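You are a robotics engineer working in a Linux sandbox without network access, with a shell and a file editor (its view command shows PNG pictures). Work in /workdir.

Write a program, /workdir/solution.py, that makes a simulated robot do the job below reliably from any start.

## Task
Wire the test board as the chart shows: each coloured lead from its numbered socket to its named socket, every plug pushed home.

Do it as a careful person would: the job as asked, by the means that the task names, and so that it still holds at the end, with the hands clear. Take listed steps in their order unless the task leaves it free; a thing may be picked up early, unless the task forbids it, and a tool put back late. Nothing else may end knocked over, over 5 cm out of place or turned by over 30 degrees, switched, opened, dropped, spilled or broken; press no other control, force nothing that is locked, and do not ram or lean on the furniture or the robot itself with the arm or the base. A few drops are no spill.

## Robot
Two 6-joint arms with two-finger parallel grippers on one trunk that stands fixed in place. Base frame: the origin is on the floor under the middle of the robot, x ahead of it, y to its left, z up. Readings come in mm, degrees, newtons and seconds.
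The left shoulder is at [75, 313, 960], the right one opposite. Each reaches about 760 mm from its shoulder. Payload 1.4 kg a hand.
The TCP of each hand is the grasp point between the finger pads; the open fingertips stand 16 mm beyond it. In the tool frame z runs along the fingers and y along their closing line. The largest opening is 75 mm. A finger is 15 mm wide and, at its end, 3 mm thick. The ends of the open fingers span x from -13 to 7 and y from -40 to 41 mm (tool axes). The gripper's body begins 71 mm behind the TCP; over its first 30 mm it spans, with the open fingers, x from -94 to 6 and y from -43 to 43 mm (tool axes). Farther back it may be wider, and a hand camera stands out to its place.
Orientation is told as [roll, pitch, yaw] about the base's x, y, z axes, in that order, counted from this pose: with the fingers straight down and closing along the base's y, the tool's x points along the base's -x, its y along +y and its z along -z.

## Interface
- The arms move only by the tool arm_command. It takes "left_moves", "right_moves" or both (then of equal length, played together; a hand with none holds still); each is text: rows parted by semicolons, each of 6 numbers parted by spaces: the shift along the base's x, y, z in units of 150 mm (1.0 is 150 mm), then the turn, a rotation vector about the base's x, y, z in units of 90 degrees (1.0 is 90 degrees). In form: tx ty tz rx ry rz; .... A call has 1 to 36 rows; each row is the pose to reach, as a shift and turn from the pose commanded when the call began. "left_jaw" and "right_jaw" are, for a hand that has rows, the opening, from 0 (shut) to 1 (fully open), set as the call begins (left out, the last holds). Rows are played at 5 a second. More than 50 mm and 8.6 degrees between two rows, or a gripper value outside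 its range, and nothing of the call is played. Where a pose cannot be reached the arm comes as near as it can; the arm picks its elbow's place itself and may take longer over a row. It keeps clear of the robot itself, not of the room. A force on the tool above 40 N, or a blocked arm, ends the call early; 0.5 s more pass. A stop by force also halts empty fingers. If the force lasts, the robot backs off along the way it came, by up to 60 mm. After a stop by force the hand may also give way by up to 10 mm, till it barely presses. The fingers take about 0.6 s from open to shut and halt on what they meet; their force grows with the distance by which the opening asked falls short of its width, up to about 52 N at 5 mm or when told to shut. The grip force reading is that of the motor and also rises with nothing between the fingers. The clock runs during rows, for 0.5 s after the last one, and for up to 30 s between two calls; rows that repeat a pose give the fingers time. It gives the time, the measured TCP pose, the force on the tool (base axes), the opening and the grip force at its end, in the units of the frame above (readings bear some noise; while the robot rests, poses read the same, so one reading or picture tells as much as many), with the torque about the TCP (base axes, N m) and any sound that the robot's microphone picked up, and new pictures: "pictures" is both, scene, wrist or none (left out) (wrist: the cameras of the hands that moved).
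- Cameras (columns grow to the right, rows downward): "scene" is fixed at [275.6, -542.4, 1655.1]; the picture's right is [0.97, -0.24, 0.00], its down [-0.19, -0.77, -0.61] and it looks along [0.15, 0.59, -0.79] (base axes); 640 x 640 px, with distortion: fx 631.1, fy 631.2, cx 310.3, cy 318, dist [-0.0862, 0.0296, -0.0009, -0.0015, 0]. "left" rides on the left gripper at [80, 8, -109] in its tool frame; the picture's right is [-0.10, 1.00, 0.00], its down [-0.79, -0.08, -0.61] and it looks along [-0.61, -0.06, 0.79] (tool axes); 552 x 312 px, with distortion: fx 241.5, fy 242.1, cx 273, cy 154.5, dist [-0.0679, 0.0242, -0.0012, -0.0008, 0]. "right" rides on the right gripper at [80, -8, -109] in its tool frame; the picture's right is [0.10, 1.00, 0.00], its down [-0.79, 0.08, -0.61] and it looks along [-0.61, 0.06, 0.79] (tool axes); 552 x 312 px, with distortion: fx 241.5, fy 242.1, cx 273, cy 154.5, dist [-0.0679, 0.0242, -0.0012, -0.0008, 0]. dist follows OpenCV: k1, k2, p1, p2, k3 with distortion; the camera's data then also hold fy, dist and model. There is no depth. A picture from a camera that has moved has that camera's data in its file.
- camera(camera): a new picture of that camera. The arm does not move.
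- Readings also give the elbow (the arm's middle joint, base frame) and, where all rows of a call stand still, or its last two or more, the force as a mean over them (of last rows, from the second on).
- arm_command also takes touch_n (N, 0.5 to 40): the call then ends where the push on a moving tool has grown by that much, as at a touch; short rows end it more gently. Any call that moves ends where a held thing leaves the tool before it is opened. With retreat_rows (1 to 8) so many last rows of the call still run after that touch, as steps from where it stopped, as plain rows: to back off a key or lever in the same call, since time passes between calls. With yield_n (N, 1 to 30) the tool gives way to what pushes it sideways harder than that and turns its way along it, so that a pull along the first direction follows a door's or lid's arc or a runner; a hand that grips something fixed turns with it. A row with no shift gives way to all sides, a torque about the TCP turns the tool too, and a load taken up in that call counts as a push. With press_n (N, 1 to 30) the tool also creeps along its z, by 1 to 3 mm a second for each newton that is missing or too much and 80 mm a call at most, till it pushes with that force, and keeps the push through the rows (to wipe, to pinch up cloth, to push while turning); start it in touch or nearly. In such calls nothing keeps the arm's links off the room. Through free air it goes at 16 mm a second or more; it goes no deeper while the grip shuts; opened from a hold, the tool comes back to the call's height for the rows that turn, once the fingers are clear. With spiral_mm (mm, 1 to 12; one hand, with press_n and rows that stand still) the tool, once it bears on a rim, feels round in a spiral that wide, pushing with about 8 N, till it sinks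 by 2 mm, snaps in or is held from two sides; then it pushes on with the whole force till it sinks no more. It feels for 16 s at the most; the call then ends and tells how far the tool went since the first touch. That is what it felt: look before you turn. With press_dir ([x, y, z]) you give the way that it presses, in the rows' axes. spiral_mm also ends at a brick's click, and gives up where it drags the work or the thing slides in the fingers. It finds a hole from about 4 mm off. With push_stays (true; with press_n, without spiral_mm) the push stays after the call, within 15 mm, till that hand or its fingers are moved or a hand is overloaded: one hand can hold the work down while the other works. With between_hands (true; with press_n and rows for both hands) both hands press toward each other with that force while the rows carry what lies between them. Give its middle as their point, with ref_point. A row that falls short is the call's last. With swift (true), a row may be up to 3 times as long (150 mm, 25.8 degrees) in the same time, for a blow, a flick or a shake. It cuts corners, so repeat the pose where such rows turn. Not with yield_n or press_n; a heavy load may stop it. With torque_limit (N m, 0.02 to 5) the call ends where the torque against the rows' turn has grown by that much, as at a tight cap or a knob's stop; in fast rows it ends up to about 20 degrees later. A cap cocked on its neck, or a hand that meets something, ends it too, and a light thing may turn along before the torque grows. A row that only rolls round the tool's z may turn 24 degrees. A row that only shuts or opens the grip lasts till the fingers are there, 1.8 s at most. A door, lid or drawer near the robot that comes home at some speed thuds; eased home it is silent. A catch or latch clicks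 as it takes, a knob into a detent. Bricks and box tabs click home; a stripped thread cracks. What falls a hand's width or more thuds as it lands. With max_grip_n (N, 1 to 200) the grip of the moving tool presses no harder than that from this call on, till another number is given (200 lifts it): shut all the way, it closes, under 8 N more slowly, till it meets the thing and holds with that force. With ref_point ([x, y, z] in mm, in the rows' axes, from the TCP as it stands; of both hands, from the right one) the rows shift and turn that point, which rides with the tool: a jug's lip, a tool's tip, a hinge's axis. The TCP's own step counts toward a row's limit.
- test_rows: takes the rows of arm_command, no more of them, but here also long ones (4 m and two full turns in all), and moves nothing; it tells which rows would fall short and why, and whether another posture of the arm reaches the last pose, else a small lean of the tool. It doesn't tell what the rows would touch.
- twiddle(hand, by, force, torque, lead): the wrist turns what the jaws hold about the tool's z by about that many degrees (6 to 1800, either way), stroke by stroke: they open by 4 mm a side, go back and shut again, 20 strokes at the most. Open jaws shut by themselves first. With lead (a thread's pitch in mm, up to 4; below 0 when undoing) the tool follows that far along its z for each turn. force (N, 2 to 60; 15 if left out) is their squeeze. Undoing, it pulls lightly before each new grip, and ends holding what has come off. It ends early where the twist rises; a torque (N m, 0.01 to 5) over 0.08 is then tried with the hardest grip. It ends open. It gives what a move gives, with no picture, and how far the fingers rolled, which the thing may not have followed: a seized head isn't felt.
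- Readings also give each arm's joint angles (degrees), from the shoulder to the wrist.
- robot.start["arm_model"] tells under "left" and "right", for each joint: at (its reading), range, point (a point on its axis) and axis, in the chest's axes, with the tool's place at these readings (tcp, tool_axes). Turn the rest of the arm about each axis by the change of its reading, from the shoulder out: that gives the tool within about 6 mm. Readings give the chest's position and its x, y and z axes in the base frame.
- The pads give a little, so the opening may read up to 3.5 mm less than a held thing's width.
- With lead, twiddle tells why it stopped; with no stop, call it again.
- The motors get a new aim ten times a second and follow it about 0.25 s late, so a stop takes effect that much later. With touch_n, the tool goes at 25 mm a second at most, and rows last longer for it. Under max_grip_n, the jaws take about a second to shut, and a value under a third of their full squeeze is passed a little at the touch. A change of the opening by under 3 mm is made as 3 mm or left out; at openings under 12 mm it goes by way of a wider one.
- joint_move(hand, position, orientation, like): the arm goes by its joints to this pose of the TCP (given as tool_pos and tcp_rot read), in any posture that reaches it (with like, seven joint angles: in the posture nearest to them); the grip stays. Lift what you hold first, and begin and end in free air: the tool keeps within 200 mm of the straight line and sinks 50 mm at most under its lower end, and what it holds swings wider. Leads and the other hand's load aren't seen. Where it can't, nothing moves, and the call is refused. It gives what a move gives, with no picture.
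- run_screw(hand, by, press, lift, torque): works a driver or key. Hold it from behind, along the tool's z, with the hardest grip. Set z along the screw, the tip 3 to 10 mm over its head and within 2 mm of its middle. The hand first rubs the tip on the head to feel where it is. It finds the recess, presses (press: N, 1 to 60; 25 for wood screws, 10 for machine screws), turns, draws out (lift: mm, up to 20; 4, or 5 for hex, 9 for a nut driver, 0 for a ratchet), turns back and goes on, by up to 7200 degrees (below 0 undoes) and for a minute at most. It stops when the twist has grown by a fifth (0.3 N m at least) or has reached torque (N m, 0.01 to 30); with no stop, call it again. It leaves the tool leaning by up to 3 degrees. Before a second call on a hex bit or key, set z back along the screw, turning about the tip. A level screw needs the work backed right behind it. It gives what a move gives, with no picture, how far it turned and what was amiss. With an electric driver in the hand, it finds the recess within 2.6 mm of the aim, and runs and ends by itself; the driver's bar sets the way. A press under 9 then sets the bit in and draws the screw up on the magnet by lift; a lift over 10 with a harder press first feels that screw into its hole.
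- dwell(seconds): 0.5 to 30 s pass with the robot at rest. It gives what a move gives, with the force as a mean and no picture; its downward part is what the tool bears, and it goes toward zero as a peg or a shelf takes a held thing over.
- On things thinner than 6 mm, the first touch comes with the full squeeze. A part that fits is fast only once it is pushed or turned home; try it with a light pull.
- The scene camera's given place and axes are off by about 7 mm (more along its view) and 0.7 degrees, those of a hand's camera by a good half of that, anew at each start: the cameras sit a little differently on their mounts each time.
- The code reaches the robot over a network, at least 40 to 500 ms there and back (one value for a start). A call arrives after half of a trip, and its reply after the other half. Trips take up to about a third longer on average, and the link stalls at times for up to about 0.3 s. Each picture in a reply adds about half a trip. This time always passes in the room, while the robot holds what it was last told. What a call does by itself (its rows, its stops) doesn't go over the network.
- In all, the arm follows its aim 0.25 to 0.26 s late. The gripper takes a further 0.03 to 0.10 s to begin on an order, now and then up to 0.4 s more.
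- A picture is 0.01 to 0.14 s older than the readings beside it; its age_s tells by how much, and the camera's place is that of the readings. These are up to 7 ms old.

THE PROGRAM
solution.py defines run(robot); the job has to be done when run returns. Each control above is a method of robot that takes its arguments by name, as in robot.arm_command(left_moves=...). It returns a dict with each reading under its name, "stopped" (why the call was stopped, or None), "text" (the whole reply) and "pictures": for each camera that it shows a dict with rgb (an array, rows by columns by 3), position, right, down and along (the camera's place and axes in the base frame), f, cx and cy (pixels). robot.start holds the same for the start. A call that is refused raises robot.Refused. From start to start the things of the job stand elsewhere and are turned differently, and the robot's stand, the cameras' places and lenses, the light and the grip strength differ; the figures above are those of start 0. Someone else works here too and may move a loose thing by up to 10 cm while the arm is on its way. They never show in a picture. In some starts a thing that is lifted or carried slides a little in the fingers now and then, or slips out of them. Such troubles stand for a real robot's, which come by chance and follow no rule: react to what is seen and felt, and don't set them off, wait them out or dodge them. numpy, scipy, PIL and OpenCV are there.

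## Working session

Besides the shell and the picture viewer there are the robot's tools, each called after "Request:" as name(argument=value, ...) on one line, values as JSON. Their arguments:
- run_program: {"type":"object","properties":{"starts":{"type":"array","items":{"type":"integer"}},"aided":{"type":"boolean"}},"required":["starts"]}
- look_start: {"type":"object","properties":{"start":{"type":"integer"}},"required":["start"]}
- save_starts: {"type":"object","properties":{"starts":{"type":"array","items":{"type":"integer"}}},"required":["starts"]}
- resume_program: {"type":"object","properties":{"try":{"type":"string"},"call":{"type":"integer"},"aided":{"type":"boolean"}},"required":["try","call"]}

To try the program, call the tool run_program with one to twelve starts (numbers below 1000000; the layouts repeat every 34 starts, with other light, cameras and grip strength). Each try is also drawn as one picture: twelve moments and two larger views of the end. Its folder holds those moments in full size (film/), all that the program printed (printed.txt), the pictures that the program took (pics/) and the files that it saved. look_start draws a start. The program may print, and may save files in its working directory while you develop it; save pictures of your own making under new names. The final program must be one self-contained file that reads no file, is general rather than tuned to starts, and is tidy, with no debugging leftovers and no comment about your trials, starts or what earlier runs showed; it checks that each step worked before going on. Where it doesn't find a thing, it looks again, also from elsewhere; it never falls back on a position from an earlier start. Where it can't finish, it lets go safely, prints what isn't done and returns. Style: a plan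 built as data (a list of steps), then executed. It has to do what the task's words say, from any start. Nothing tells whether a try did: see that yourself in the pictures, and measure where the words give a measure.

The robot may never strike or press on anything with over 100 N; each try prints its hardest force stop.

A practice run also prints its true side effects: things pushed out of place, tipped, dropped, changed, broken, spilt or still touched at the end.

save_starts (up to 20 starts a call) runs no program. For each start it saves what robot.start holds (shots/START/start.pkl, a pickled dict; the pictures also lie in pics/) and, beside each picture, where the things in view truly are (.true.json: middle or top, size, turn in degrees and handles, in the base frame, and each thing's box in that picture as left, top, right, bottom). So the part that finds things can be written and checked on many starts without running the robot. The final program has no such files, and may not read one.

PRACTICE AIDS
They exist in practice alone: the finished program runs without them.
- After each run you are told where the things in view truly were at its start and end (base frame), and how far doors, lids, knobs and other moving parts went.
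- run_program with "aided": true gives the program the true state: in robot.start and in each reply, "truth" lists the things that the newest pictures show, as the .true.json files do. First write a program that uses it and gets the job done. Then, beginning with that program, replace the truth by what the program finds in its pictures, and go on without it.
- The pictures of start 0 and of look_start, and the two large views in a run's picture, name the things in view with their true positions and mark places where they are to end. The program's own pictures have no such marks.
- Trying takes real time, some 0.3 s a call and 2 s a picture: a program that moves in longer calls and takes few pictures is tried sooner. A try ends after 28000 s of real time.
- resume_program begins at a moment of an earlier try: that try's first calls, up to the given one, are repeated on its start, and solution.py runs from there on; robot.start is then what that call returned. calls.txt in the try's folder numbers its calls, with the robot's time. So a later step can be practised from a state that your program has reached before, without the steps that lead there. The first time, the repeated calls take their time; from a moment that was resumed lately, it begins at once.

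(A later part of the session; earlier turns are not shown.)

```bash
cd /workdir; cat src/a_base.py src/d_motion.py
```

```text
"""Wires the test board as its chart shows.

Lengths are in mm, angles in degrees, forces in N, all in the robot's base frame unless told.
"""
import itertools
import time
from collections import namedtuple

import cv2
import numpy as np
from scipy.optimize import least_squares, linear_sum_assignment
from scipy.spatial.transform import Rotation
from scipy.special import ndtr

HANDS = ("left", "right")
SIDE = {"left": 1, "right": -1}
OTHER = {"left": "right", "right": "left"}
UP = np.array([0.0, 0.0, 1.0])
TABLE_Z = 740.0

Pose = namedtuple("Pose", "p R")


class Failed(Exception):
    """A step did not do what it should."""


# ---------------------------------------------------------------- geometry

def unit(v):
    v = np.asarray(v, float)
    return v / np.maximum(np.linalg.norm(v, axis=-1, keepdims=True), 1e-9)


def dist(a, b=0.0):
    return np.linalg.norm(np.asarray(a, float) - b, axis=-1)


def wrap(angle, period=360.0):
    return (angle + period / 2) % period - period / 2


def heading(v):
    return np.degrees(np.arctan2(v[1], v[0]))


def rx(a):
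    c, s = np.cos(np.radians(a)), np.sin(np.radians(a))
    return np.array([[1, 0, 0], [0, c, -s], [0, s, c]])


def ry(a):
    c, s = np.cos(np.radians(a)), np.sin(np.radians(a))
    return np.array([[c, 0, s], [0, 1, 0], [-s, 0, c]])


def rz(a):
    c, s = np.cos(np.radians(a)), np.sin(np.radians(a))
    return np.array([[c, -s, 0], [s, c, 0], [0, 0, 1]])


def rotvec(R):
    return Rotation.from_matrix(R).as_rotvec()


def rotmat(v):
    return Rotation.from_rotvec(v).as_matrix()


def angle_of(R):
    return np.degrees(np.arccos(np.clip((np.trace(R) - 1) / 2, -1, 1)))


def place(pose, points):
    """Points given in the frame of a pose, in the outer frame."""
    return pose.p + np.asarray(points, float) @ pose.R.T


def compose(a, b):
    return Pose(a.p + a.R @ b.p, a.R @ b.R)


def inverse(a):
    return Pose(-a.R.T @ a.p, a.R.T)


def shifted(pose, by):
    return Pose(pose.p + by, pose.R)


DOWN = np.diag([-1.0, 1.0, -1.0])


def pointing(yaw, tilt):
    """Tool axes with the fingers raised by tilt from straight down toward yaw, camera below."""
    return rz(yaw) @ ry(-tilt) @ DOWN


# ---------------------------------------------------------------- the arms

JOINT_RANGE = np.array([[-148, 173], [-88, 118], [14, 175], [-88, 88], [2, 178], [-118, 118]], float)
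JOINT_STIFFNESS = np.array([200.0, 400.0, 200.0, 15.0, 15.0, 15.0])  # N m per radian
UPPER_ARM, FOREARM, WRIST_DROP = 264.0, np.array([245.0, 0.0, 60.0]), 74.0
WRIST_TO_TCP = np.array([44.0, 0.0, 166.3])


def shoulder(hand):
    return np.array([60.0, 300.0 * SIDE[hand], 960.0])


def forward(hand, q):
    """The tool's pose, and each joint's axis and place, at joint angles q."""
    s = SIDE[hand]
    swing = rz(-s * q[0])
    p2 = shoulder(hand) + 20 * swing[:, 0]
    p3 = p2 + UPPER_ARM * (swing @ ry(q[1]))[:, 2]
    p4 = p3 + swing @ ry(q[1] + q[2] - 90) @ FOREARM
    r4 = swing @ ry(q[1] + q[2] + q[3] - 180)
    wrist = p4 - WRIST_DROP * r4[:, 2]
    r5 = r4 @ rx(s * (q[4] - 90))
    R = r5 @ rz(s * q[5]) @ DOWN
    axes = np.array([-s * UP, swing[:, 1], swing[:, 1], swing[:, 1], s * r4[:, 0], s * r5[:, 2]])
    return Pose(wrist + R @ WRIST_TO_TCP, R), axes, np.array([shoulder(hand), p2, p3, p4, wrist, wrist])


def joints(hand, pose):
    """Joint angles for a tool pose, and a number above 0 if it is too far away."""
    s = SIDE[hand]
    d = pose.p - pose.R @ WRIST_TO_TCP - shoulder(hand)
    azimuth = heading(d)
    m = rz(-azimuth) @ pose.R @ DOWN
    pitch = -np.arctan2(m[0, 2], m[2, 2])
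    lean, roll = np.degrees([-np.arcsin(np.clip(m[1, 2], -1, 1)), np.arctan2(m[1, 0], m[1, 1])])
    r = np.hypot(d[0], d[1]) - 20 - WRIST_DROP * np.sin(pitch)
    z = d[2] + WRIST_DROP * np.cos(pitch)
    fore = dist(FOREARM)
    cosine = (r * r + z * z - UPPER_ARM ** 2 - fore ** 2) / (2 * UPPER_ARM * fore)
    bend = np.arccos(np.clip(cosine, -1, 1))
    q2 = np.degrees(np.arctan2(r, z) - np.arctan2(fore * np.sin(bend), UPPER_ARM + fore * np.cos(bend)))
    q3 = np.degrees(bend + np.arctan2(FOREARM[2], FOREARM[0]))
    q = np.array([-s * azimuth, q2, q3, 180 - np.degrees(pitch) - q2 - q3, 90 + s * lean, s * roll])
    return q, max(cosine - 1, 0.0)


# ---------------------------------------------------------------- pictures

class View:
    """One picture with its camera."""

    def __init__(self, picture, pose, white=None):
        self.pose, self.white = pose, white
        self.rgb = np.asarray(picture["rgb"], np.float32)
        self.focal = np.array([picture["f"], picture.get("fy", picture["f"])], float)
        self.centre = np.array([picture["cx"], picture["cy"]], float)
        self.dist = np.asarray(picture.get("dist", np.zeros(5)), float)
        self.covered = np.zeros(self.rgb.shape[:2], np.uint8)

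    def pixels(self, points):
        """Where points show; those behind or far beside the camera land outside the picture."""
        c = (np.asarray(points, float) - self.pose.p) @ self.pose.R
        depth = np.maximum(c[..., 2], 1e-3)
        x, y = np.clip(c[..., 0] / depth, -2, 2), np.clip(c[..., 1] / depth, -2, 2)
        k1, k2, p1, p2, k3 = self.dist
        r2 = x * x + y * y
        gain = 1 + r2 * (k1 + r2 * (k2 + r2 * k3))
        u = x * gain + 2 * p1 * x * y + p2 * (r2 + 2 * x * x)
        v = y * gain + p1 * (r2 + 2 * y * y) + 2 * p2 * x * y
        return np.stack([u, v], -1) * self.focal + self.centre

    def rays(self, pixels):
        pixels = np.asarray(pixels, float)
        K = np.array([[self.focal[0], 0, self.centre[0]], [0, self.focal[1], self.centre[1]], [0, 0, 1]])
        flat = cv2.undistortPoints(pixels.reshape(-1, 1, 2), K, self.dist)[:, 0]
        return unit(np.c_[flat, np.ones(len(flat))] @ self.pose.R.T).reshape(pixels.shape[:-1] + (3,))

    def inside(self, pixels, margin=0.0):
        size = np.array(self.rgb.shape[1::-1])
        return ((pixels >= margin) & (pixels <= size - 1 - margin)).all(-1)

    def cover(self, corners):
        """Leaves out the part of the picture that a solid with these corners covers."""
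        cv2.fillConvexPoly(self.covered, cv2.convexHull(self.pixels(corners).round().astype(np.int32)), 1)

    def cover_box(self, frame, low, high):
        corners = place(frame, np.stack(np.meshgrid(*np.linspace(low, high, 7).T), -1).reshape(-1, 3))
        near = self.inside(self.pixels(corners), -100)
        if near.any():
            self.cover(corners[near])

    def shows(self, pixels):
        return self.inside(pixels, 1) & (self.sample(pixels, self.covered) == 0)

    def sample(self, pixels, image=None):
        image = self.rgb if image is None else image
        flat = np.asarray(pixels, np.float32).reshape(-1, 2)
        grid = np.zeros((len(flat) // 1024 + 1, 1024, 2), np.float32)
        grid.reshape(-1, 2)[:len(flat)] = flat
        values = cv2.remap(image, grid, None, cv2.INTER_LINEAR, borderMode=cv2.BORDER_REPLICATE)
        return values.reshape((-1,) + image.shape[2:])[:len(flat)].reshape(pixels.shape[:-1] + image.shape[2:])


# ---------------------------------------------------------------- motion

# Balls (x, y, z, radius) that cover the gripper in the tool's frame; a finger's y counts from its pad.
FINGER_BALLS = np.array([(-2, 1.5, 9, 7.5), (-6, 3, -4, 11), (-11, 6, -20, 16), (-14, 10, -44, 22), (-42, 8, -46, 17),
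                         (-72, 8, -58, 18)], float)
PALM_BALLS = np.array([(x, y, -82, 30) for x in (-18, -70) for y in (-22, 22)] +
                      [(-44, 0, -120, 35), (-44, 0, -166, 42), (92, 0, -120, 22), (55, 0, -112, 12), (20, 0, -110, 15)], float)
WORLD = Pose(np.zeros(3), np.eye(3))
FURNITURE = {"table": (WORLD, (-500, -2000, 0), (2000, 2000, TABLE_Z)), "stand": (WORLD, (-500, -480, 840), (150, 480, 900))}
CLEAR = 25.0


def between(hand, start, goal, part, by_joints):
    if by_joints:
        first, last = joints(hand, start)[0], joints(hand, goal)[0]
        return forward(hand, first + (last - first) * part)[0]
    return Pose(start.p + (goal.p - start.p) * part, rotmat(rotvec(goal.R @ start.R.T) * part) @ start.R)


def gap(first, second):
    return (dist(first[:, None, :3], second[:, :3]) - first[:, 3:] - second[:, 3]).min()


class Arm:
    """What is known of one arm: its joint offsets, its flex under its weight, its camera's mount, its load."""

    def __init__(self, hand):
        self.hand = hand
        self.offset, self.flex = np.zeros(6), np.zeros(6)
        self.mount = self.seen_mount = self.white = None
        self.hanging = np.zeros(3)  # from the fingers to the free end of a lead

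    def balls(self, pose, width):
        """Balls that cover the arm and the lead that hangs from it."""
        _, upper, elbow, fore, wrist, _ = forward(self.hand, joints(self.hand, pose)[0])[2]
        finger = FINGER_BALLS + [0, width / 2, 0, 0]
        gripper = np.r_[finger, finger * [1, -1, 1, 1], PALM_BALLS]
        parts = np.linspace(0, 1, 6)[:, None]
        links = np.r_[upper + parts[1:] * (elbow - upper), elbow + parts * (fore - elbow), [(fore + wrist) / 2]]
        lead = pose.p + np.arange(dist(self.hanging), 70, -30)[:, None] * unit(self.hanging)
        return np.r_[np.c_[place(pose, gripper[:, :3]), gripper[:, 3]], np.c_[links, [48] * 5 + [53] * 5 + [48, 75]],
                     np.c_[lead, np.full(len(lead), 15)]]

    def slip(self, q):
        """How far the joints truly are beyond their readings."""
        tool, axes, places = forward(self.hand, q)
        lever = (axes * np.cross(place(tool, [0, 0, -120]) - places, -UP)).sum(1)
        return self.offset + self.flex * lever / 300

    def true(self, read):
        q = joints(self.hand, read)[0]
        return forward(self.hand, q + self.slip(q))[0]

    def command(self, pose):
        q = joints(self.hand, pose)[0]
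        return forward(self.hand, q - self.slip(q - self.offset))[0]

    def room(self, *poses):
        """The least room left to a joint's limit at these poses; below 0 if one is out of reach."""
        least = np.inf
        for pose in poses:
            q, excess = joints(self.hand, pose)
            q = q - self.offset
            least = min(least, (q - JOINT_RANGE[:, 0]).min(), (JOINT_RANGE[:, 1] - q).min(), -50 * excess or np.inf)
        return least


class Arms:
    """Drives both arms. Poses given and returned are true ones, as far as the arms' errors are known."""

    def __init__(self, robot):
        self.robot = robot
        self.readings = dict(robot.start)
        self.arm = {hand: Arm(hand) for hand in HANDS}
        self.sent = {hand: self.read(hand) for hand in HANDS}
        self.boxes = dict(FURNITURE)
        self.slack = lambda poses: np.inf  # of whatever ties the hands
        self.chance = np.random.default_rng(0)

    def read(self, hand):
        turn = Rotation.from_euler("xyz", self.readings[hand + "_tcp_rot"], degrees=True)
        return Pose(np.array(self.readings[hand + "_tool_pos"], float), turn.as_matrix() @ DOWN)

    def pose(self, hand):
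        return self.arm[hand].true(self.read(hand))

    def aim(self, hand):
        return self.arm[hand].true(self.sent[hand])

    def width(self, hand):
        return self.readings[hand + "_gripper_width"]

    def look(self, hand):
        reply = self.robot.camera(camera=hand)
        self.readings.update(reply)
        picture, arm = reply["pictures"][hand], self.arm[hand]
        if arm.mount is None:
            camera = Pose(np.array(picture["position"], float),
                          np.array([picture["right"], picture["down"], picture["along"]], float).T)
            arm.mount = arm.seen_mount = fit_mount([picture], compose(inverse(self.read(hand)), camera))
        view = View(picture, compose(self.pose(hand), arm.mount), arm.white)
        view.covered = hand_mask(view, self.pose(hand), self.width(hand))
        return view

    def play(self, paths, opening=None, **options):
        """Runs rows of poses, one list for each moving hand; tells whether all were played."""
        paths = {hand: [self.arm[hand].command(pose) for pose in path] for hand, path in paths.items()}
        for first in range(0, len(next(iter(paths.values()))), 24):
            request = {}
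            for hand, path in paths.items():
                start = self.sent[hand]
                rows = [np.r_[(pose.p - start.p) / 150, rotvec(pose.R @ start.R.T) / (np.pi / 2)]
                        for pose in path[first:first + 24]]
                request[hand + "_moves"] = "; ".join(" ".join(f"{v:.5f}" for v in row) for row in rows)
                if opening and hand in opening and first == 0:
                    request[hand + "_jaw"] = min(opening[hand] / OPEN, 1.0)
            reply = self.robot.arm_command(**request, **options)
            self.readings.update(reply)
            short = reply["stopped"] or "out of reach" in reply["text"]
            for hand, path in paths.items():
                self.sent[hand] = self.read(hand) if short else path[first:first + 24][-1]
            if short:
                return False
        return True

    def move(self, goals, by_joints=False, step=40.0, rest=0, **options):
        """Takes hands to their goals along a straight line, or evenly in their joints."""
        count = 1
        while True:
            paths = {hand: [between(hand, self.aim(hand), goal, k / count, by_joints) for k in range(count + 1)]
                     for hand, goal in goals.items()}
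            excess = max(max(dist(b.p, a.p) / step, angle_of(b.R @ a.R.T) / min(7.5, step / 5))
                         for path in paths.values() for a, b in zip(path, path[1:]))
            if excess <= 1:
                return self.play({hand: path[1:] + path[-1:] * rest for hand, path in paths.items()}, **options)
            count = max(count + 1, int(count * excess))

    def margin(self, poses, nearer=None):
        """The room that is left, in mm, if hands stood at these poses: to joint limits, things and each other.

        nearer tells by how much the hands may come nearer than usual to a named box, or to each other.
        """
        nearer = nearer or {}
        least = min(4 * self.arm[hand].room(pose) for hand, pose in poses.items())
        if least < 0:
            return least - 100
        both = {hand: poses[hand] if hand in poses else self.aim(hand) for hand in HANDS}
        least = min(least, self.slack(both))
        balls = {hand: self.arm[hand].balls(both[hand], self.width(hand)) for hand in HANDS}
        moved = np.concatenate([balls[hand] for hand in poses])
        for name, (frame, low, high) in self.boxes.items():
            local = (moved[:, :3] - frame.p) @ frame.R
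            least = min(least, (dist(local, np.clip(local, low, high)) - moved[:, 3]).min() + nearer.get(name, 0))
        return min(least, gap(*balls.values()) + nearer.get("hands", 0))

    def travel(self, goals, step=40.0, **nearer):
        """Takes hands to their goals round all obstacles."""
        def margin(poses):
            return self.margin(poses, nearer)

        def way(first, last):
            """Whether the straight way (False) or that by joints (True) is free; None if neither is."""
            length = max(dist(first[h].p, last[h].p) + 3 * angle_of(first[h].R @ last[h].R.T) for h in goals)
            parts = sorted(np.linspace(0, 1, int(length / 25) + 3), key=lambda part: abs(part - 0.5))
            for by_joints in (False, True):
                if all(margin({h: between(h, first[h], last[h], part, by_joints) for h in goals}) > need for part in parts):
                    return by_joints
            return None

        def detours():
            yield []
            for rise in (60, 120, 200):
                yield [{hand: shifted(poses[hand], rise * UP) for hand in goals} for poses in (start, goals)]
            for size in np.linspace(0.2, 2.0, 600):
                yield [{hand: Pose(middle.p + size * self.chance.normal([0, 30 * SIDE[hand], 20], 60),
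                                   rotmat(self.chance.normal(0, 0.2 * size, 3)) @ middle.R)
                        for hand in goals for middle in [between(hand, start[hand], goals[hand], part, True)]}
                       for part in np.sort(self.chance.random(self.chance.integers(1, 3)))]

        start = {hand: self.aim(hand) for hand in goals}
        need = min(CLEAR, margin(start) - 4, margin(goals) - 4)
        if margin(goals) < 0:
            raise Failed("a pose is out of reach")
        for stops in detours():
            legs = list(zip([start] + stops, stops + [goals]))
            if all(margin(stop) > need for stop in stops) and all(way(*leg) is not None for leg in legs):
                if not all(self.move(leg[1], way(*leg), step, 2 * (leg[1] is goals)) for leg in legs):
                    raise Failed("an arm was stopped on its way")
                return
        raise Failed("no free way was found")

    def best(self, options, enough=CLEAR, **nearer):
        """Of options in order of liking, each a list of hand poses, the first with enough room, else the roomiest."""
        most, choice = 0.0, None
        for option in options:
            least = np.inf
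            for poses in option:
                least = min(least, self.margin(poses, nearer))
                if least <= most:
                    break
            if least > most:
                most, choice = least, option
            if most >= enough:
                break
        if choice is None:
            raise Failed("no pose with room enough was found")
        return choice

    def wait(self, seconds):
        self.readings.update(self.robot.dwell(seconds=seconds))

    def grip(self, hand, width, force=200, rows=4):
        self.play({hand: [self.aim(hand)] * rows}, opening={hand: width}, max_grip_n=force)
        return self.width(hand)

    def settle(self, hand, goal, within=0.6, tries=4):
        """Works against the joints' friction and sag until the tool reads at its goal."""
        for _ in range(tries):
            here, aim = self.pose(hand), self.aim(hand)
            if dist(goal.p, here.p) < within and angle_of(goal.R @ here.R.T) < 2 * within:
                break
            turn = rotmat(0.7 * rotvec(goal.R @ here.R.T))
            self.move({hand: Pose(aim.p + 0.9 * (goal.p - here.p), turn @ aim.R)}, rest=2)
```

```bash
cd /workdir; cat src/dev.py exp.py L T.py; ./L 028_start0 30
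```

```text
# ---- development hooks (not in the final file)
import pickle, time
def fmt(x):
    if isinstance(x,Pose): return str(np.round(x.p,1).tolist())+str(np.round(np.degrees(rotvec(x.R)),1).tolist())
    if isinstance(x,np.ndarray): return np.round(x,1).tolist()
    if isinstance(x,(float,np.floating)): return round(float(x),2)
    return x
def log(*a):
    with open('log.txt','a') as f: print(*[fmt(x) for x in a],file=f)
def rpy(R): return Rotation.from_matrix(R@DOWN).as_euler('xyz',degrees=True)
_play,_look=Arms.play,Arms.look
_n=[0]
def play(s,paths,opening=None,**o):
    ok=_play(s,paths,opening,**o); r=s.readings
    for h in paths:
        log('  mv',h[0],'t',r['t'],s.pose(h).p,rpy(s.pose(h).R),'err',s.pose(h).p-paths[h][-1].p,'F',r.get(h+'_mean force',r[h+'_contact_force']),'w',s.width(h),(r['stopped'] or '')[:90],[l[:150] for l in r['text'].split('\n') if not l.startswith(('left_','right_','t:','chest')) and 'joints allow' not in l and 'stopped' not in l] or '')
    r.pop('left_mean force',None); r.pop('right_mean force',None)
    return ok
def look(s,h):
    v=_look(s,h); _n[0]+=1; v.n=_n[0]
    pickle.dump(dict(s.readings,hand=h,white=v.white,cam=tuple(v.pose),tools={k:tuple(s.pose(k)) for k in HANDS}),open('v%03d.pkl'%_n[0],'wb'))
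    log('  look',h[0],_n[0],[(t['name'],t['centre'],t['yaw'],t['tilt']) for t in s.readings.get('truth',[]) if 'plug' in t['name'] and t['centre'][2]>765] or '')
    return v
Arms.play,Arms.look=play,look
def spy(name,show):
    f=globals()[name]
    def g(*a,**k):
        t=time.process_time(); r=f(*a,**k); log(name,'%.1fs'%(time.process_time()-t),*show(r,*a)); return r
    globals()[name]=g
spy('seek_board',lambda r,*a:r)
spy('calibrate',lambda r,arms,s:(r,s[-1].hand,arms.arm[s[-1].hand].offset,arms.arm[s[-1].hand].mount.p,'res',np.array([dist(compose(compose(arms.arm[x.hand].true(x.read),arms.arm[x.hand].mount),x.board).p,r.p) for x in s])))
def restore(robot,f):
    b,arm,sent=pickle.load(open('/workdir/runs/'+f,'rb')); a=Arms(robot)
    for h in HANDS:
        vars(a.arm[h]).update(arm[h]); a.arm[h].mount=Pose(*arm[h]['mount']); a.arm[h].seen_mount=Pose(*arm[h]['seen_mount']); a.sent[h]=Pose(*sent[h])
    return a,Pose(*b)
def store(a,b,f='state.pkl'):
    pickle.dump((tuple(b),{h:vars(a.arm[h])|{k:tuple(getattr(a.arm[h],k)) for k in ('mount','seen_mount')} for h in HANDS},{h:tuple(a.sent[h]) for h in HANDS}),open(f,'wb'))
def tru(v,colour):
    return [(t['centre'],t['yaw'],t['tilt']) for t in getattr(v,'truth',[]) if t['name']==colour+' plug']
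def desc(p): return (place(p,PLUG_MIDDLE),'wide',round(wrap(heading(p.R[:,0]),180)),'lean',round(np.degrees(np.arccos(-p.R[2,2]))))
spy('hanging_plug',lambda r,view,colour,middle,half:('exp',middle)+((r.support,place(r.pose,PLUG_MIDDLE)) if r else ('NONE',)))
spy('plug_from',lambda r,v,p,wide,s:desc(r[0])+('sure',r[1],'prior',round(wrap(heading(wide),180)),s))
spy('plug_near',lambda r,v,g,*a:(r.support,'d',r.pose.p-g.p,'turn',angle_of(r.pose.R@g.R.T))+desc(r.pose) if r else ('NONE',))
spy('plan_pick',lambda r,job,hand,plugs,part:(hand,part,r[0].p,r[1:]))
spy('meeting',lambda r,job,taker,*a:sum([(h,r[h].p,rpy(r[h].R),job.arms.arm[h].room(r[h])) for h in HANDS],())+('margin',job.arms.margin(r,dict(hands=40))))
spy('lying_plugs',lambda r,v,c,*a:(c,[(int(p.support),place(p.pose,PLUG_MIDDLE).round().tolist(),round(heading(p.pose.R[:,2]))) for p in r]))
spy('held_plug',lambda r,v,tool,*a:(r.support,r.pose.p,'slant',slant_of(r.pose),'lean',np.degrees(np.arccos(-(tool.R@r.pose.R)[2,2])),'centre',place(compose(tool,r.pose),[0,0,-11.5])))
spy('read_chart',lambda r,*a:(r[0],np.isnan(r[1][...,0]).sum()))
def pack(x):
    if isinstance(x,Pose): return ('Pose',x.p,x.R)
    if isinstance(x,Socket): return ('Socket',*x)
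    if isinstance(x,Lead): return ('Lead',x.colour,pack(x.numbered),pack(x.named))
    if isinstance(x,(View,Arm,Job)): return (type(x).__name__,{k:pack(v) for k,v in vars(x).items() if k!='arms'})
    if isinstance(x,dict): return {k:pack(v) for k,v in x.items()}
    if isinstance(x,(list,set,tuple)): return (type(x).__name__,[pack(v) for v in x])
    return x
def unpack(x):
    if isinstance(x,dict): return {k:unpack(v) for k,v in x.items()}
    if not isinstance(x,tuple): return x
    if x[0] in('Pose','Socket','Lead'): return globals()[x[0]](*[unpack(v) for v in x[1:]])
    if x[0] in('list','set','tuple'): return dict(list=list,set=set,tuple=tuple)[x[0]](unpack(v) for v in x[1])
    o=object.__new__(globals()[x[0]]); vars(o).update(unpack(x[1])); return o
_calls=[0]
class Counted:
    def __init__(s,r): s.r=r; s.start=r.start; s.Refused=r.Refused
    def __getattr__(s,k):
        def f(**a): _calls[0]+=1; return getattr(s.r,k)(**a)
        return f
def keep(job,name=''):
    a=job.arms; log('KEEP',name,'call',_calls[0],'real',time.strftime('%H:%M:%S'),'t',a.readings['t'],job.grips)
    pickle.dump(pack([job,a.arm,a.sent,a.boxes,_calls[0],_n[0]]),open('job%04d.pkl'%_calls[0],'wb'))
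def again(robot,run,call):
    a=Arms(Counted(robot)); job,a.arm,a.sent,a.boxes,_calls[0],_n[0]=unpack(pickle.load(open('/workdir/runs/%s/job%04d.pkl'%(run,call),'rb'))); job.arms=a; a.slack=job.slack
    return job
spy('on_board',lambda r,job,hand,board:('tip',place(r,[0,0,10]),'slant',slant_of(job.holds[hand])))
def guarded(f):
    def run(robot):
        try: f(robot)
        except Exception as e:
            import traceback; log('FAILED',traceback.format_exc()[-700:])
    return run
def wire(job,colour,h):
    lead=[l for l in job.leads if l.colour==colour][0]; B=OTHER[h]
    if lead.named not in job.seated:
        if not job.grips: pick_up(job,lead,h); keep(job,'picked')
        if B not in job.grips: give_to_helper(job,lead,h); keep(job,'given')
        if h not in job.grips: catch(job,lead,h); keep(job,'caught')
        plug_in(job,h,lead.named); keep(job,'in')
    if lead.numbered not in job.seated:
        if h not in job.grips: take_from_helper(job,lead,h); keep(job,'handed')
        plug_in(job,h,lead.numbered); keep(job,'in')
        job.arms.travel({h:aimed_at(place(job.board,[50,0,30]),pointing(0,35),300)},board=30); job.arms.look(h); job.arms.travel(HOME); keep(job,'done')
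def old(robot,run,call):
    job=again(robot,run,call); job.holds={}; job.anchor=None
    for a in job.arms.arm.values(): a.hanging=np.zeros(3)
    return job
@guarded
def run(robot):
    job=Job(Arms(Counted(robot))); job.set_board(survey(job.arms))
    chart,job.leads=study_chart(job.arms,job.board); job.set_chart(chart); scan_table(job); keep(job,'scanned')
    order=('red','green') if job.board.p[0]<440 else ('green','red')
    for c in order: wire(job,c,'left')
#!/bin/bash
# L run n [regex] [width]: tail of a run's log (compacted)
grep -v '\[\]$' /workdir/runs/$1/log.txt | grep -vE '^  look . [0-9]+ $|^ *(~|\^|File|Traceback|raise|$)' | grep -E "${3:-.}" | tail -n $2 | sed -E 's/\.0([],) ])/\1/g; s/, / /g; s/ plug.//g; s/[()\x27]//g; s/^ +//' | cut -c1-${4:-190}
# offline helpers
import glob,pickle,time,sys,os
exec(''.join(open(f).read() for f in sorted(glob.glob('/workdir/src/[a-z]_*.py'))))
np.set_printoptions(precision=1,suppress=True,linewidth=170)
def rpy(R): return Rotation.from_matrix(R@DOWN).as_euler('xyz',degrees=True)
def load(f,h=None):
    d=pickle.load(open(f,'rb')); h=h or d.get('hand') or list(d['pictures'])[0]; pc=d['pictures'][h]
    cam=Pose(*d['cam']) if 'cam' in d else Pose(np.array(pc['position']),np.array([pc['right'],pc['down'],pc['along']]).T)
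    v=View(pc,cam,d.get('white')); v.d=d; v.hand=h; v.name=f.split('/')[-2]+'/'+f.split('/')[-1][:-4]
    v.tool=Pose(*d['tools'][h]) if 'tools' in d else Pose(np.array(d[h+'_tool_pos']),Rotation.from_euler('xyz',d[h+'_tcp_rot'],degrees=True).as_matrix()@DOWN); v.width=d[h+'_gripper_width']
    v.covered=hand_mask(v,v.tool,v.width); return v
def draw(v,items=(),k=1.5,box=None,mask=False,text='',gain=1):
    im=np.clip(v.rgb[...,::-1]*gain,0,255).astype(np.uint8)
    x0,y0,x1,y1=box or (0,0,552,312)
    im=cv2.copyMakeBorder(im,200,200,200,200,0)[y0+200:y1+200,x0+200:x1+200]
    im=cv2.resize(im,None,fx=k,fy=k,interpolation=cv2.INTER_CUBIC)
    def P(u): return tuple(int(round(a)) for a in (np.array(u)-[x0,y0]+.5)*k-.5)
    if mask:
        for c in cv2.findContours(v.covered,cv2.RETR_LIST,cv2.CHAIN_APPROX_SIMPLE)[0]: cv2.polylines(im,[np.array([P(u[0]) for u in c])],True,(0,255,255))
    for it in items:
        if isinstance(it,tuple) and len(it)==2 and callable(it[0]):
            m,ps=it; e=m((ps.R.T@(v.pose.p-ps.p))[None]); pts=e.points[0] if e.points.ndim==3 else e.points
            for u in v.pixels(place(ps,pts[e.weight[0]>.2])): cv2.circle(im,P(u),1,(255,0,255) if m is board_model else (0,255,0),-1)
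        else:
            for u in v.pixels(np.atleast_2d(it)): cv2.circle(im,P(u),3,(255,255,0),1)
    im=np.ascontiguousarray(im[::-1,::-1]); cv2.putText(im,v.name+' '+text,(2,12),0,.42,(255,0,255),1); return im
def sheet(ims,cols,out='/workdir/v/m1.png'):
    ims=list(ims); ims+=[ims[0]*0]*(-len(ims)%cols); cv2.imwrite(out,np.vstack([np.hstack(ims[i:i+cols]) for i in range(0,len(ims),cols)]))
def board_of(run): return Pose(*pickle.load(open(f'runs/{run}/state.pkl','rb'))[0])
def whites(run):
    W={}
    for h,n in(('left',6),('right',12)):
        v=load(f'runs/{run}/v{n-2:03d}.pkl'); W[h]=np.median(label_white(v,fit_board(v,board_of(run),6)[0]),0)
    return W
def whites(run):
    b=board_of(run); V=[load(f'runs/{run}/v{n:03d}.pkl') for n in (3,4,5,6,9,10,11,12)]
    return {h:np.median(np.concatenate([label_white(v,fit_board(v,b,6)[0]) for v in V if v.hand==h]),0) for h in HANDS}
exec(open('/workdir/src/dev.py').read().split('def pack(x)')[1].join(['def pack(x)','']).split('_calls=')[0])
class Fake:
    def __init__(s,d): s.start=d
def job_of(run,call,look=None):
    f=sorted(glob.glob(f'/workdir/runs/{run}/v*.pkl'))[0]
    a=Arms(Fake(pickle.load(open(f,'rb')))); job,a.arm,a.sent,a.boxes,_,_=unpack(pickle.load(open('/workdir/runs/%s/job%04d.pkl'%(run,call),'rb'))); job.arms=a; a.slack=job.slack
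    return job
look l 28 [green [396 -17 1323] -100 91 green [335 -13 1006] 7 3]
hanging_plug 0.2s exp [362.3 -14.4 1013.9] 97.14 [336.1 -11.1 1009.7]
mv l t 199.4 [323.1 44.6 1027.5] [0.1 -70.1 -76.2] err [0.5 -0.2 0.1] F [-2.62 0.52 -1.96] w 40.2  
look l 29 [green [396 -17 1323] -100 91 green [336 -13 1006] 7 3]
hanging_plug 0.1s exp [336.1 -11.1 1009.7] 119.16 [334.3 -10.2 1008.4]
plug_from 0.3s [334.2 -9.7 1008.4] wide 8 lean 3 sure 3.49 prior 14 2.0
mv l t 202.7 [325.3 46.7 1056] [0.4 -53.7 -82.7] err [-0.7 -1.1 -0.2] F [-1.81 1.08 -1.89] w 40.2  
mv l t 204.7 [328.5 22 1036.3] [1 -53.3 -83.4] err [-1.1 -0.5 -0.8] F [-0.12 0.98 1.32] w 40.2  
look l 30 [green [396 -17 1323] -100 91 green [336 -13 1006] 7 3]
plug_near 0.0s 80.66 d [-1 -1.8 0.2] turn 2.45 [333.3 -12 1008.5] wide 8 lean 1
mv l t 207.5 [330.8 -2.6 1022.4] [0.7 -50.6 -83.2] err [-2.2 -0.5 0.7] F [-2.88 2.5 -1.57] w 40.2  
mv l t 209.1 [332.3 -2.4 1021] [0.7 -50.5 -83] err [-1.8 -0.3 0.7] F [-2.69 1.79 -1.27] w 40.2  
mv l t 212.9 [333 -3.1 1021.1] [1.1 -50.7 -83.1] err [-1 -1.1 0.8] F [0.94 -0.26 0.73] w 15.1  
mv r t 214.3 [418.4 -28.4 1269.9] [-109.8 -0.3 172.3] err [-1.5 1.6 -0.1] F [0.1 0.8 2.3] w 14.8  
KEEP caught call 88 real 19:02:29 t 214.3 {right: front left: neck}
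mv l t 219.5 [556.5 209.2 856.4] [0.1 -49.5 -0] err [-3.9 -0.9 -0.2] F [-4.59 0.77 0.9] w 15.1  
mv r t 219.5 [559.4 100.5 1025.4] [-95.5 -0.4 149] err [-1 0.4 3.8] F [-4.24 -2.97 1.1] w 14.8  
mv l t 221.7 [558.9 210.2 821.5] [0 -49.6 0.1] err [-1.6 -0 1.9] F [-0.97 -0.06 1.91] w 15.1  
look l 31 [green [548 117 1026] -130 91 green [576 205 809] 89 2]
held_plug 0.0s 53.49 [11.4 -0.2 24] slant 49.52 lean 0.12 centre [569.7 210 808.8]
mv l t 224.3 [558.1 211.2 813.8] [0.4 -49 0.1] err [-1.6 -0.9 0.8] F [-3.66 0.75 1.5] w 15.1  
mv l t 225.9 [558.8 213 811.2] [0.3 -49.1 0.3] err [-0.9 -0.1 0.1] F [-1.19 -0.48 1.91] w 15.1  
mv l t 229.7 [556.9 211.5 805.4] [0.4 -49.1 0.2] err [3.7 -1.8 5.4] F [-7.23 1.89 7.08] w 15.1  
look l 32 [green [548 117 1026] -130 91 green [574 207 794] 90 1]
FAILED Traceback most recent call last:
try: frobot
for c in order: wirejob,c,left
injob,h,lead.named; keepjob,in
board = job.board_inarms.lookhand
<run_path>.Failed: the board is not where it was
```

```bash
cd /workdir; ./L 028_start2 32; echo; ./L 028_start11 16; echo; ./L 028_start30 22
```

```text
hanging_plug 0.1s exp [376.5 -26.7 959.1] 69.3 [383.9 -24.6 959.1]
look l 44 [red [376 -33 956] -180 2 red [409 -30 1312] 2 152]
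hanging_plug 0.1s exp [376.5 -26.7 959.1] 70 [383.5 -24.6 959.2]
mv l t 230.8 [330.7 -45.4 975.8] [-0.2 -69.4 20.3] err [1.1 -1.1 -1.1] F [0.66 3.77 0.04] w 40.3  
look l 45 [red [376 -33 956] -180 2 red [409 -30 1312] 2 152]
hanging_plug 0.2s exp [383.5 -24.6 959.2] 74.5 [384.2 -24.6 960.3]
plug_from 0.6s [383.7 -24.8 960.3] wide 0 lean 1 sure 7.71 prior 6 6.0
mv l t 236.7 [383.4 28.1 1014.7] [0.2 -49 -89.5] err [-0.1 -1.6 2.4] F [-3.67 1.5 -1.77] w 40.3  
mv l t 238.3 [381.5 3.9 992.6] [0.2 -49.1 -90.1] err [-2.1 -1.6 1.2] F [0.15 0.44 1.7] w 40.3  
look l 46 [red [376 -33 956] -180 2 red [409 -30 1312] 2 152]
plug_near 0.1s 42.92 d [-3.6 -0.2 -2.4] turn 1.81 [380.4 -24.9 957.8] wide -1 lean 2
mv l t 240.2 [381.7 -14.4 970.4] [-1.9 -49.1 -89.7] err [-1.2 -0.2 1.2] F [0.41 0.76 1.39] w 40.3  
mv l t 241.3 [382 -15.9 969.9] [-2.2 -49.3 -89] err [-0.1 -0.6 0.7] F [0.18 0.44 2.03] w 40.3  
mv l t 242.5 [381.3 -16.6 969.7] [-2.5 -49.1 -88.9] err [0.2 -1.4 -0] F [-3.84 2.39 -1.25] w 40.3  
mv l t 245.6 [381.5 -16.4 970.4] [-2.4 -49.1 -88.9] err [0.5 -1.2 0.7] F [-1.91 1.41 0] w 15  
mv r t 246.6 [420.1 -31.7 1272.1] [126.2 -54.7 -39.2] err [0.1 -1.7 2.1] F [1 0.6 1.8] w 15  
KEEP caught call 141 real 19:03:06 t 246.6 {right: front left: neck}
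mv l t 251.7 [464.6 131.8 856.1] [0.2 -49.7 0.7] err [-0.6 -0.7 0.4] F [-1.77 0.88 0.37] w 15.4  
mv r t 251.7 [424.2 22 1018.7] [98.8 -59.6 -76.1] err [-1 -0.6 -2] F [-2.22 -2.47 1.1] w 15  
mv l t 253.5 [464.5 131.3 820] [0.4 -49.6 0.7] err [-0.7 -1.3 1.3] F [-0.78 0.95 1.65] w 15.4  
look l 47 [red [484 120 807] -94 2 red [425 21 1010] -66 145]
held_plug 0.0s 29.4 [9 0.4 24.5] slant 58.26 lean 8.64 centre [479.1 131.9 808.6]
mv l t 254.9 [457.6 133 811.7] [-0.7 -55.4 2.6] err [-1.2 -1.7 0.6] F [-0.4 0.76 2.37] w 15.4  
mv l t 256.1 [457.5 134.4 809.3] [-0.6 -56.8 2.5] err [-1.1 -1 0.5] F [0.04 0.07 2.14] w 15.4  
mv l t 259.4 [461.3 133 806.9] [-1.1 -58.3 3.4] err [7.6 -3.6 9] F [-1.97 1.19 4.19] w 15.4  
look l 48 [red [483 123 798] -92 7 red [425 22 1010] -66 145]
FAILED Traceback most recent call last:
try: frobot
for c in order: wirejob,c,left
injob,h,lead.named; keepjob,in
board = job.board_inarms.lookhand
<run_path>.Failed: the board is not where it was

plug_from 0.4s [376.1 -27.6 954.8] wide 1 lean 3 sure 7.6 prior 1 5.96
mv l t 242.5 [378.1 25.8 1008.2] [-3.5 -49.1 -86.3] err [0.9 -1 1.3] F [-2.77 1.26 -1.7] w 39.9  
mv l t 244.1 [376.5 2.3 987.5] [-3.5 -49.1 -86.7] err [-0.2 -0.3 1.6] F [-0.5 0.56 1.3] w 39.9  
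look l 48 [red [375 -21 954] -178 3 red [413 -11 1310] 4 152]
plug_near 0.0s 72.72 d [-2 0.3 -0.5] turn 3.14 [374 -27.8 954.3] wide 0 lean 4
mv l t 246 [374.3 -19.5 966.9] [-3.1 -46.4 -88.4] err [-0.5 -0.5 1.2] F [-4.13 2.69 -1.14] w 39.9  
mv l t 249.4 [374.2 -18.8 965] [-3.2 -46.1 -88.2] err [-0.5 0.1 -0.7] F [0.79 -0.47 -0.08] w 15  
mv r t 250.3 [419.1 -29.5 1271.5] [125.7 -54.5 -38.6] err [-0.9 0.5 1.5] F [2.3 1.5 1.8] w 15  
KEEP caught call 142 real 19:03:11 t 250.3 {right: front left: neck}
mv l t 254.5 [462 107.1 861.8] [0.6 -49.3 -7.8] err [-7.4 -7.7 5.8] F [-2.7 1.2 0.9] w 15  [right hand out of reach approached as far as the arm can: row 17 row 17: the arm would meet the ot
mv r t 254.5 [429.6 47.9 1066.6] [156.4 -83.7 -91] err [0.2 -6.9 15.6] F [-1.7 -2.3 1.6] w 15  [right hand out of reach approached as far as the arm can: row 17 row 17: the arm would meet th
FAILED pjob,in
carryjob hand [tool_forboard hole + z * UP job.holds[hand] for z in 45 -TIP_LENGTH]
job.travelgoals step=25 board=30 stand=25
self.arms.travelgoals step **nearer
<run_path>.Failed: an arm was stopped on its way

KEEP scanned call 44 real 19:01:09 t 87.2 {}
lying_plugs 1.5s red [58 [289 -26 746] 74 50 [248 -15 747] 75]
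lying_plugs 1.5s red [79 [291 -29 747] 74 60 [250 -17 746] 74]
mv l t 98 [280.1 428.8 999.7] [0 -0.1 0.4] err [0.1 -1.2 -0.3] F [0.79 0.62 0.2] w 74.9  
mv r t 101.5 [315.1 7.5 857.4] [-0.4 9.7 50.1] err [0.5 0.5 0.2] F [-3.21 -3.27 -0.11] w 74.9  
lying_plugs 0.5s red [62 [291 -26 748] 74 60 [249 -15 747] 75]
plan_pick 0.0s right front [252.4 -2.9 747.5] [-65 0]
mv r t 103.3 [314.6 8.3 857.1] [-0.3 9.9 50.3] err [0 1.3 0] F [-4.88 -5.51 0.14] w 30  
mv r t 105.5 [247.6 -22.1 809.8] [-0 -24.5 74.8] err [-0.1 -1.3 -1.7] F [1.52 1.89 -1.19] w 30  
plug_near 0.1s 46.58 d [1 3.1 -0.1] turn 2.79 [250.2 -11.4 747] wide -15 lean 92
mv r t 107.5 [251.7 -4 777.7] [-0.1 -24.9 74.8] err [-0.8 -0.6 0.3] F [-0.69 -2.13 0.94] w 30  
plug_near 0.0s 45.84 d [0.2 -0.3 0.4] turn 1.32 [250.3 -11.7 747.6] wide -16 lean 91
mv r t 108.9 [253.3 -2.7 777.8] [0 -25 74.5] err [0.1 0.3 0.3] F [-1.4 -2.11 1.58] w 30  
mv r t 110.6 [252.3 -4.1 760.3] [0 -24.8 74.5] err [-0.2 -0.1 0.7] F [0.19 0.3 1.55] w 30  
mv r t 113.4 [252.7 -3.4 760.4] [0 -24.9 74.5] err [0.3 0.6 0.8] F [1.3 1.69 3.12] w 14.8  
mv r t 115.5 [252.9 -4.8 818.5] [-0 -25.1 74.5] err [0.5 -0.7 -1.1] F [-0.2 -0.5 0.6] w 0 stopped in row 5 right hand: the held thing left the tool; the commanded pose is now the 
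FAILED Traceback most recent call last:
try: frobot
for c in order: wirejob,c,left
if not job.grips: pick_upjob,lead,h; keepjob,picked
job.move{hand: shiftedstart 60 * UP} step=12
<run_path>.Failed: a move was stopped
```

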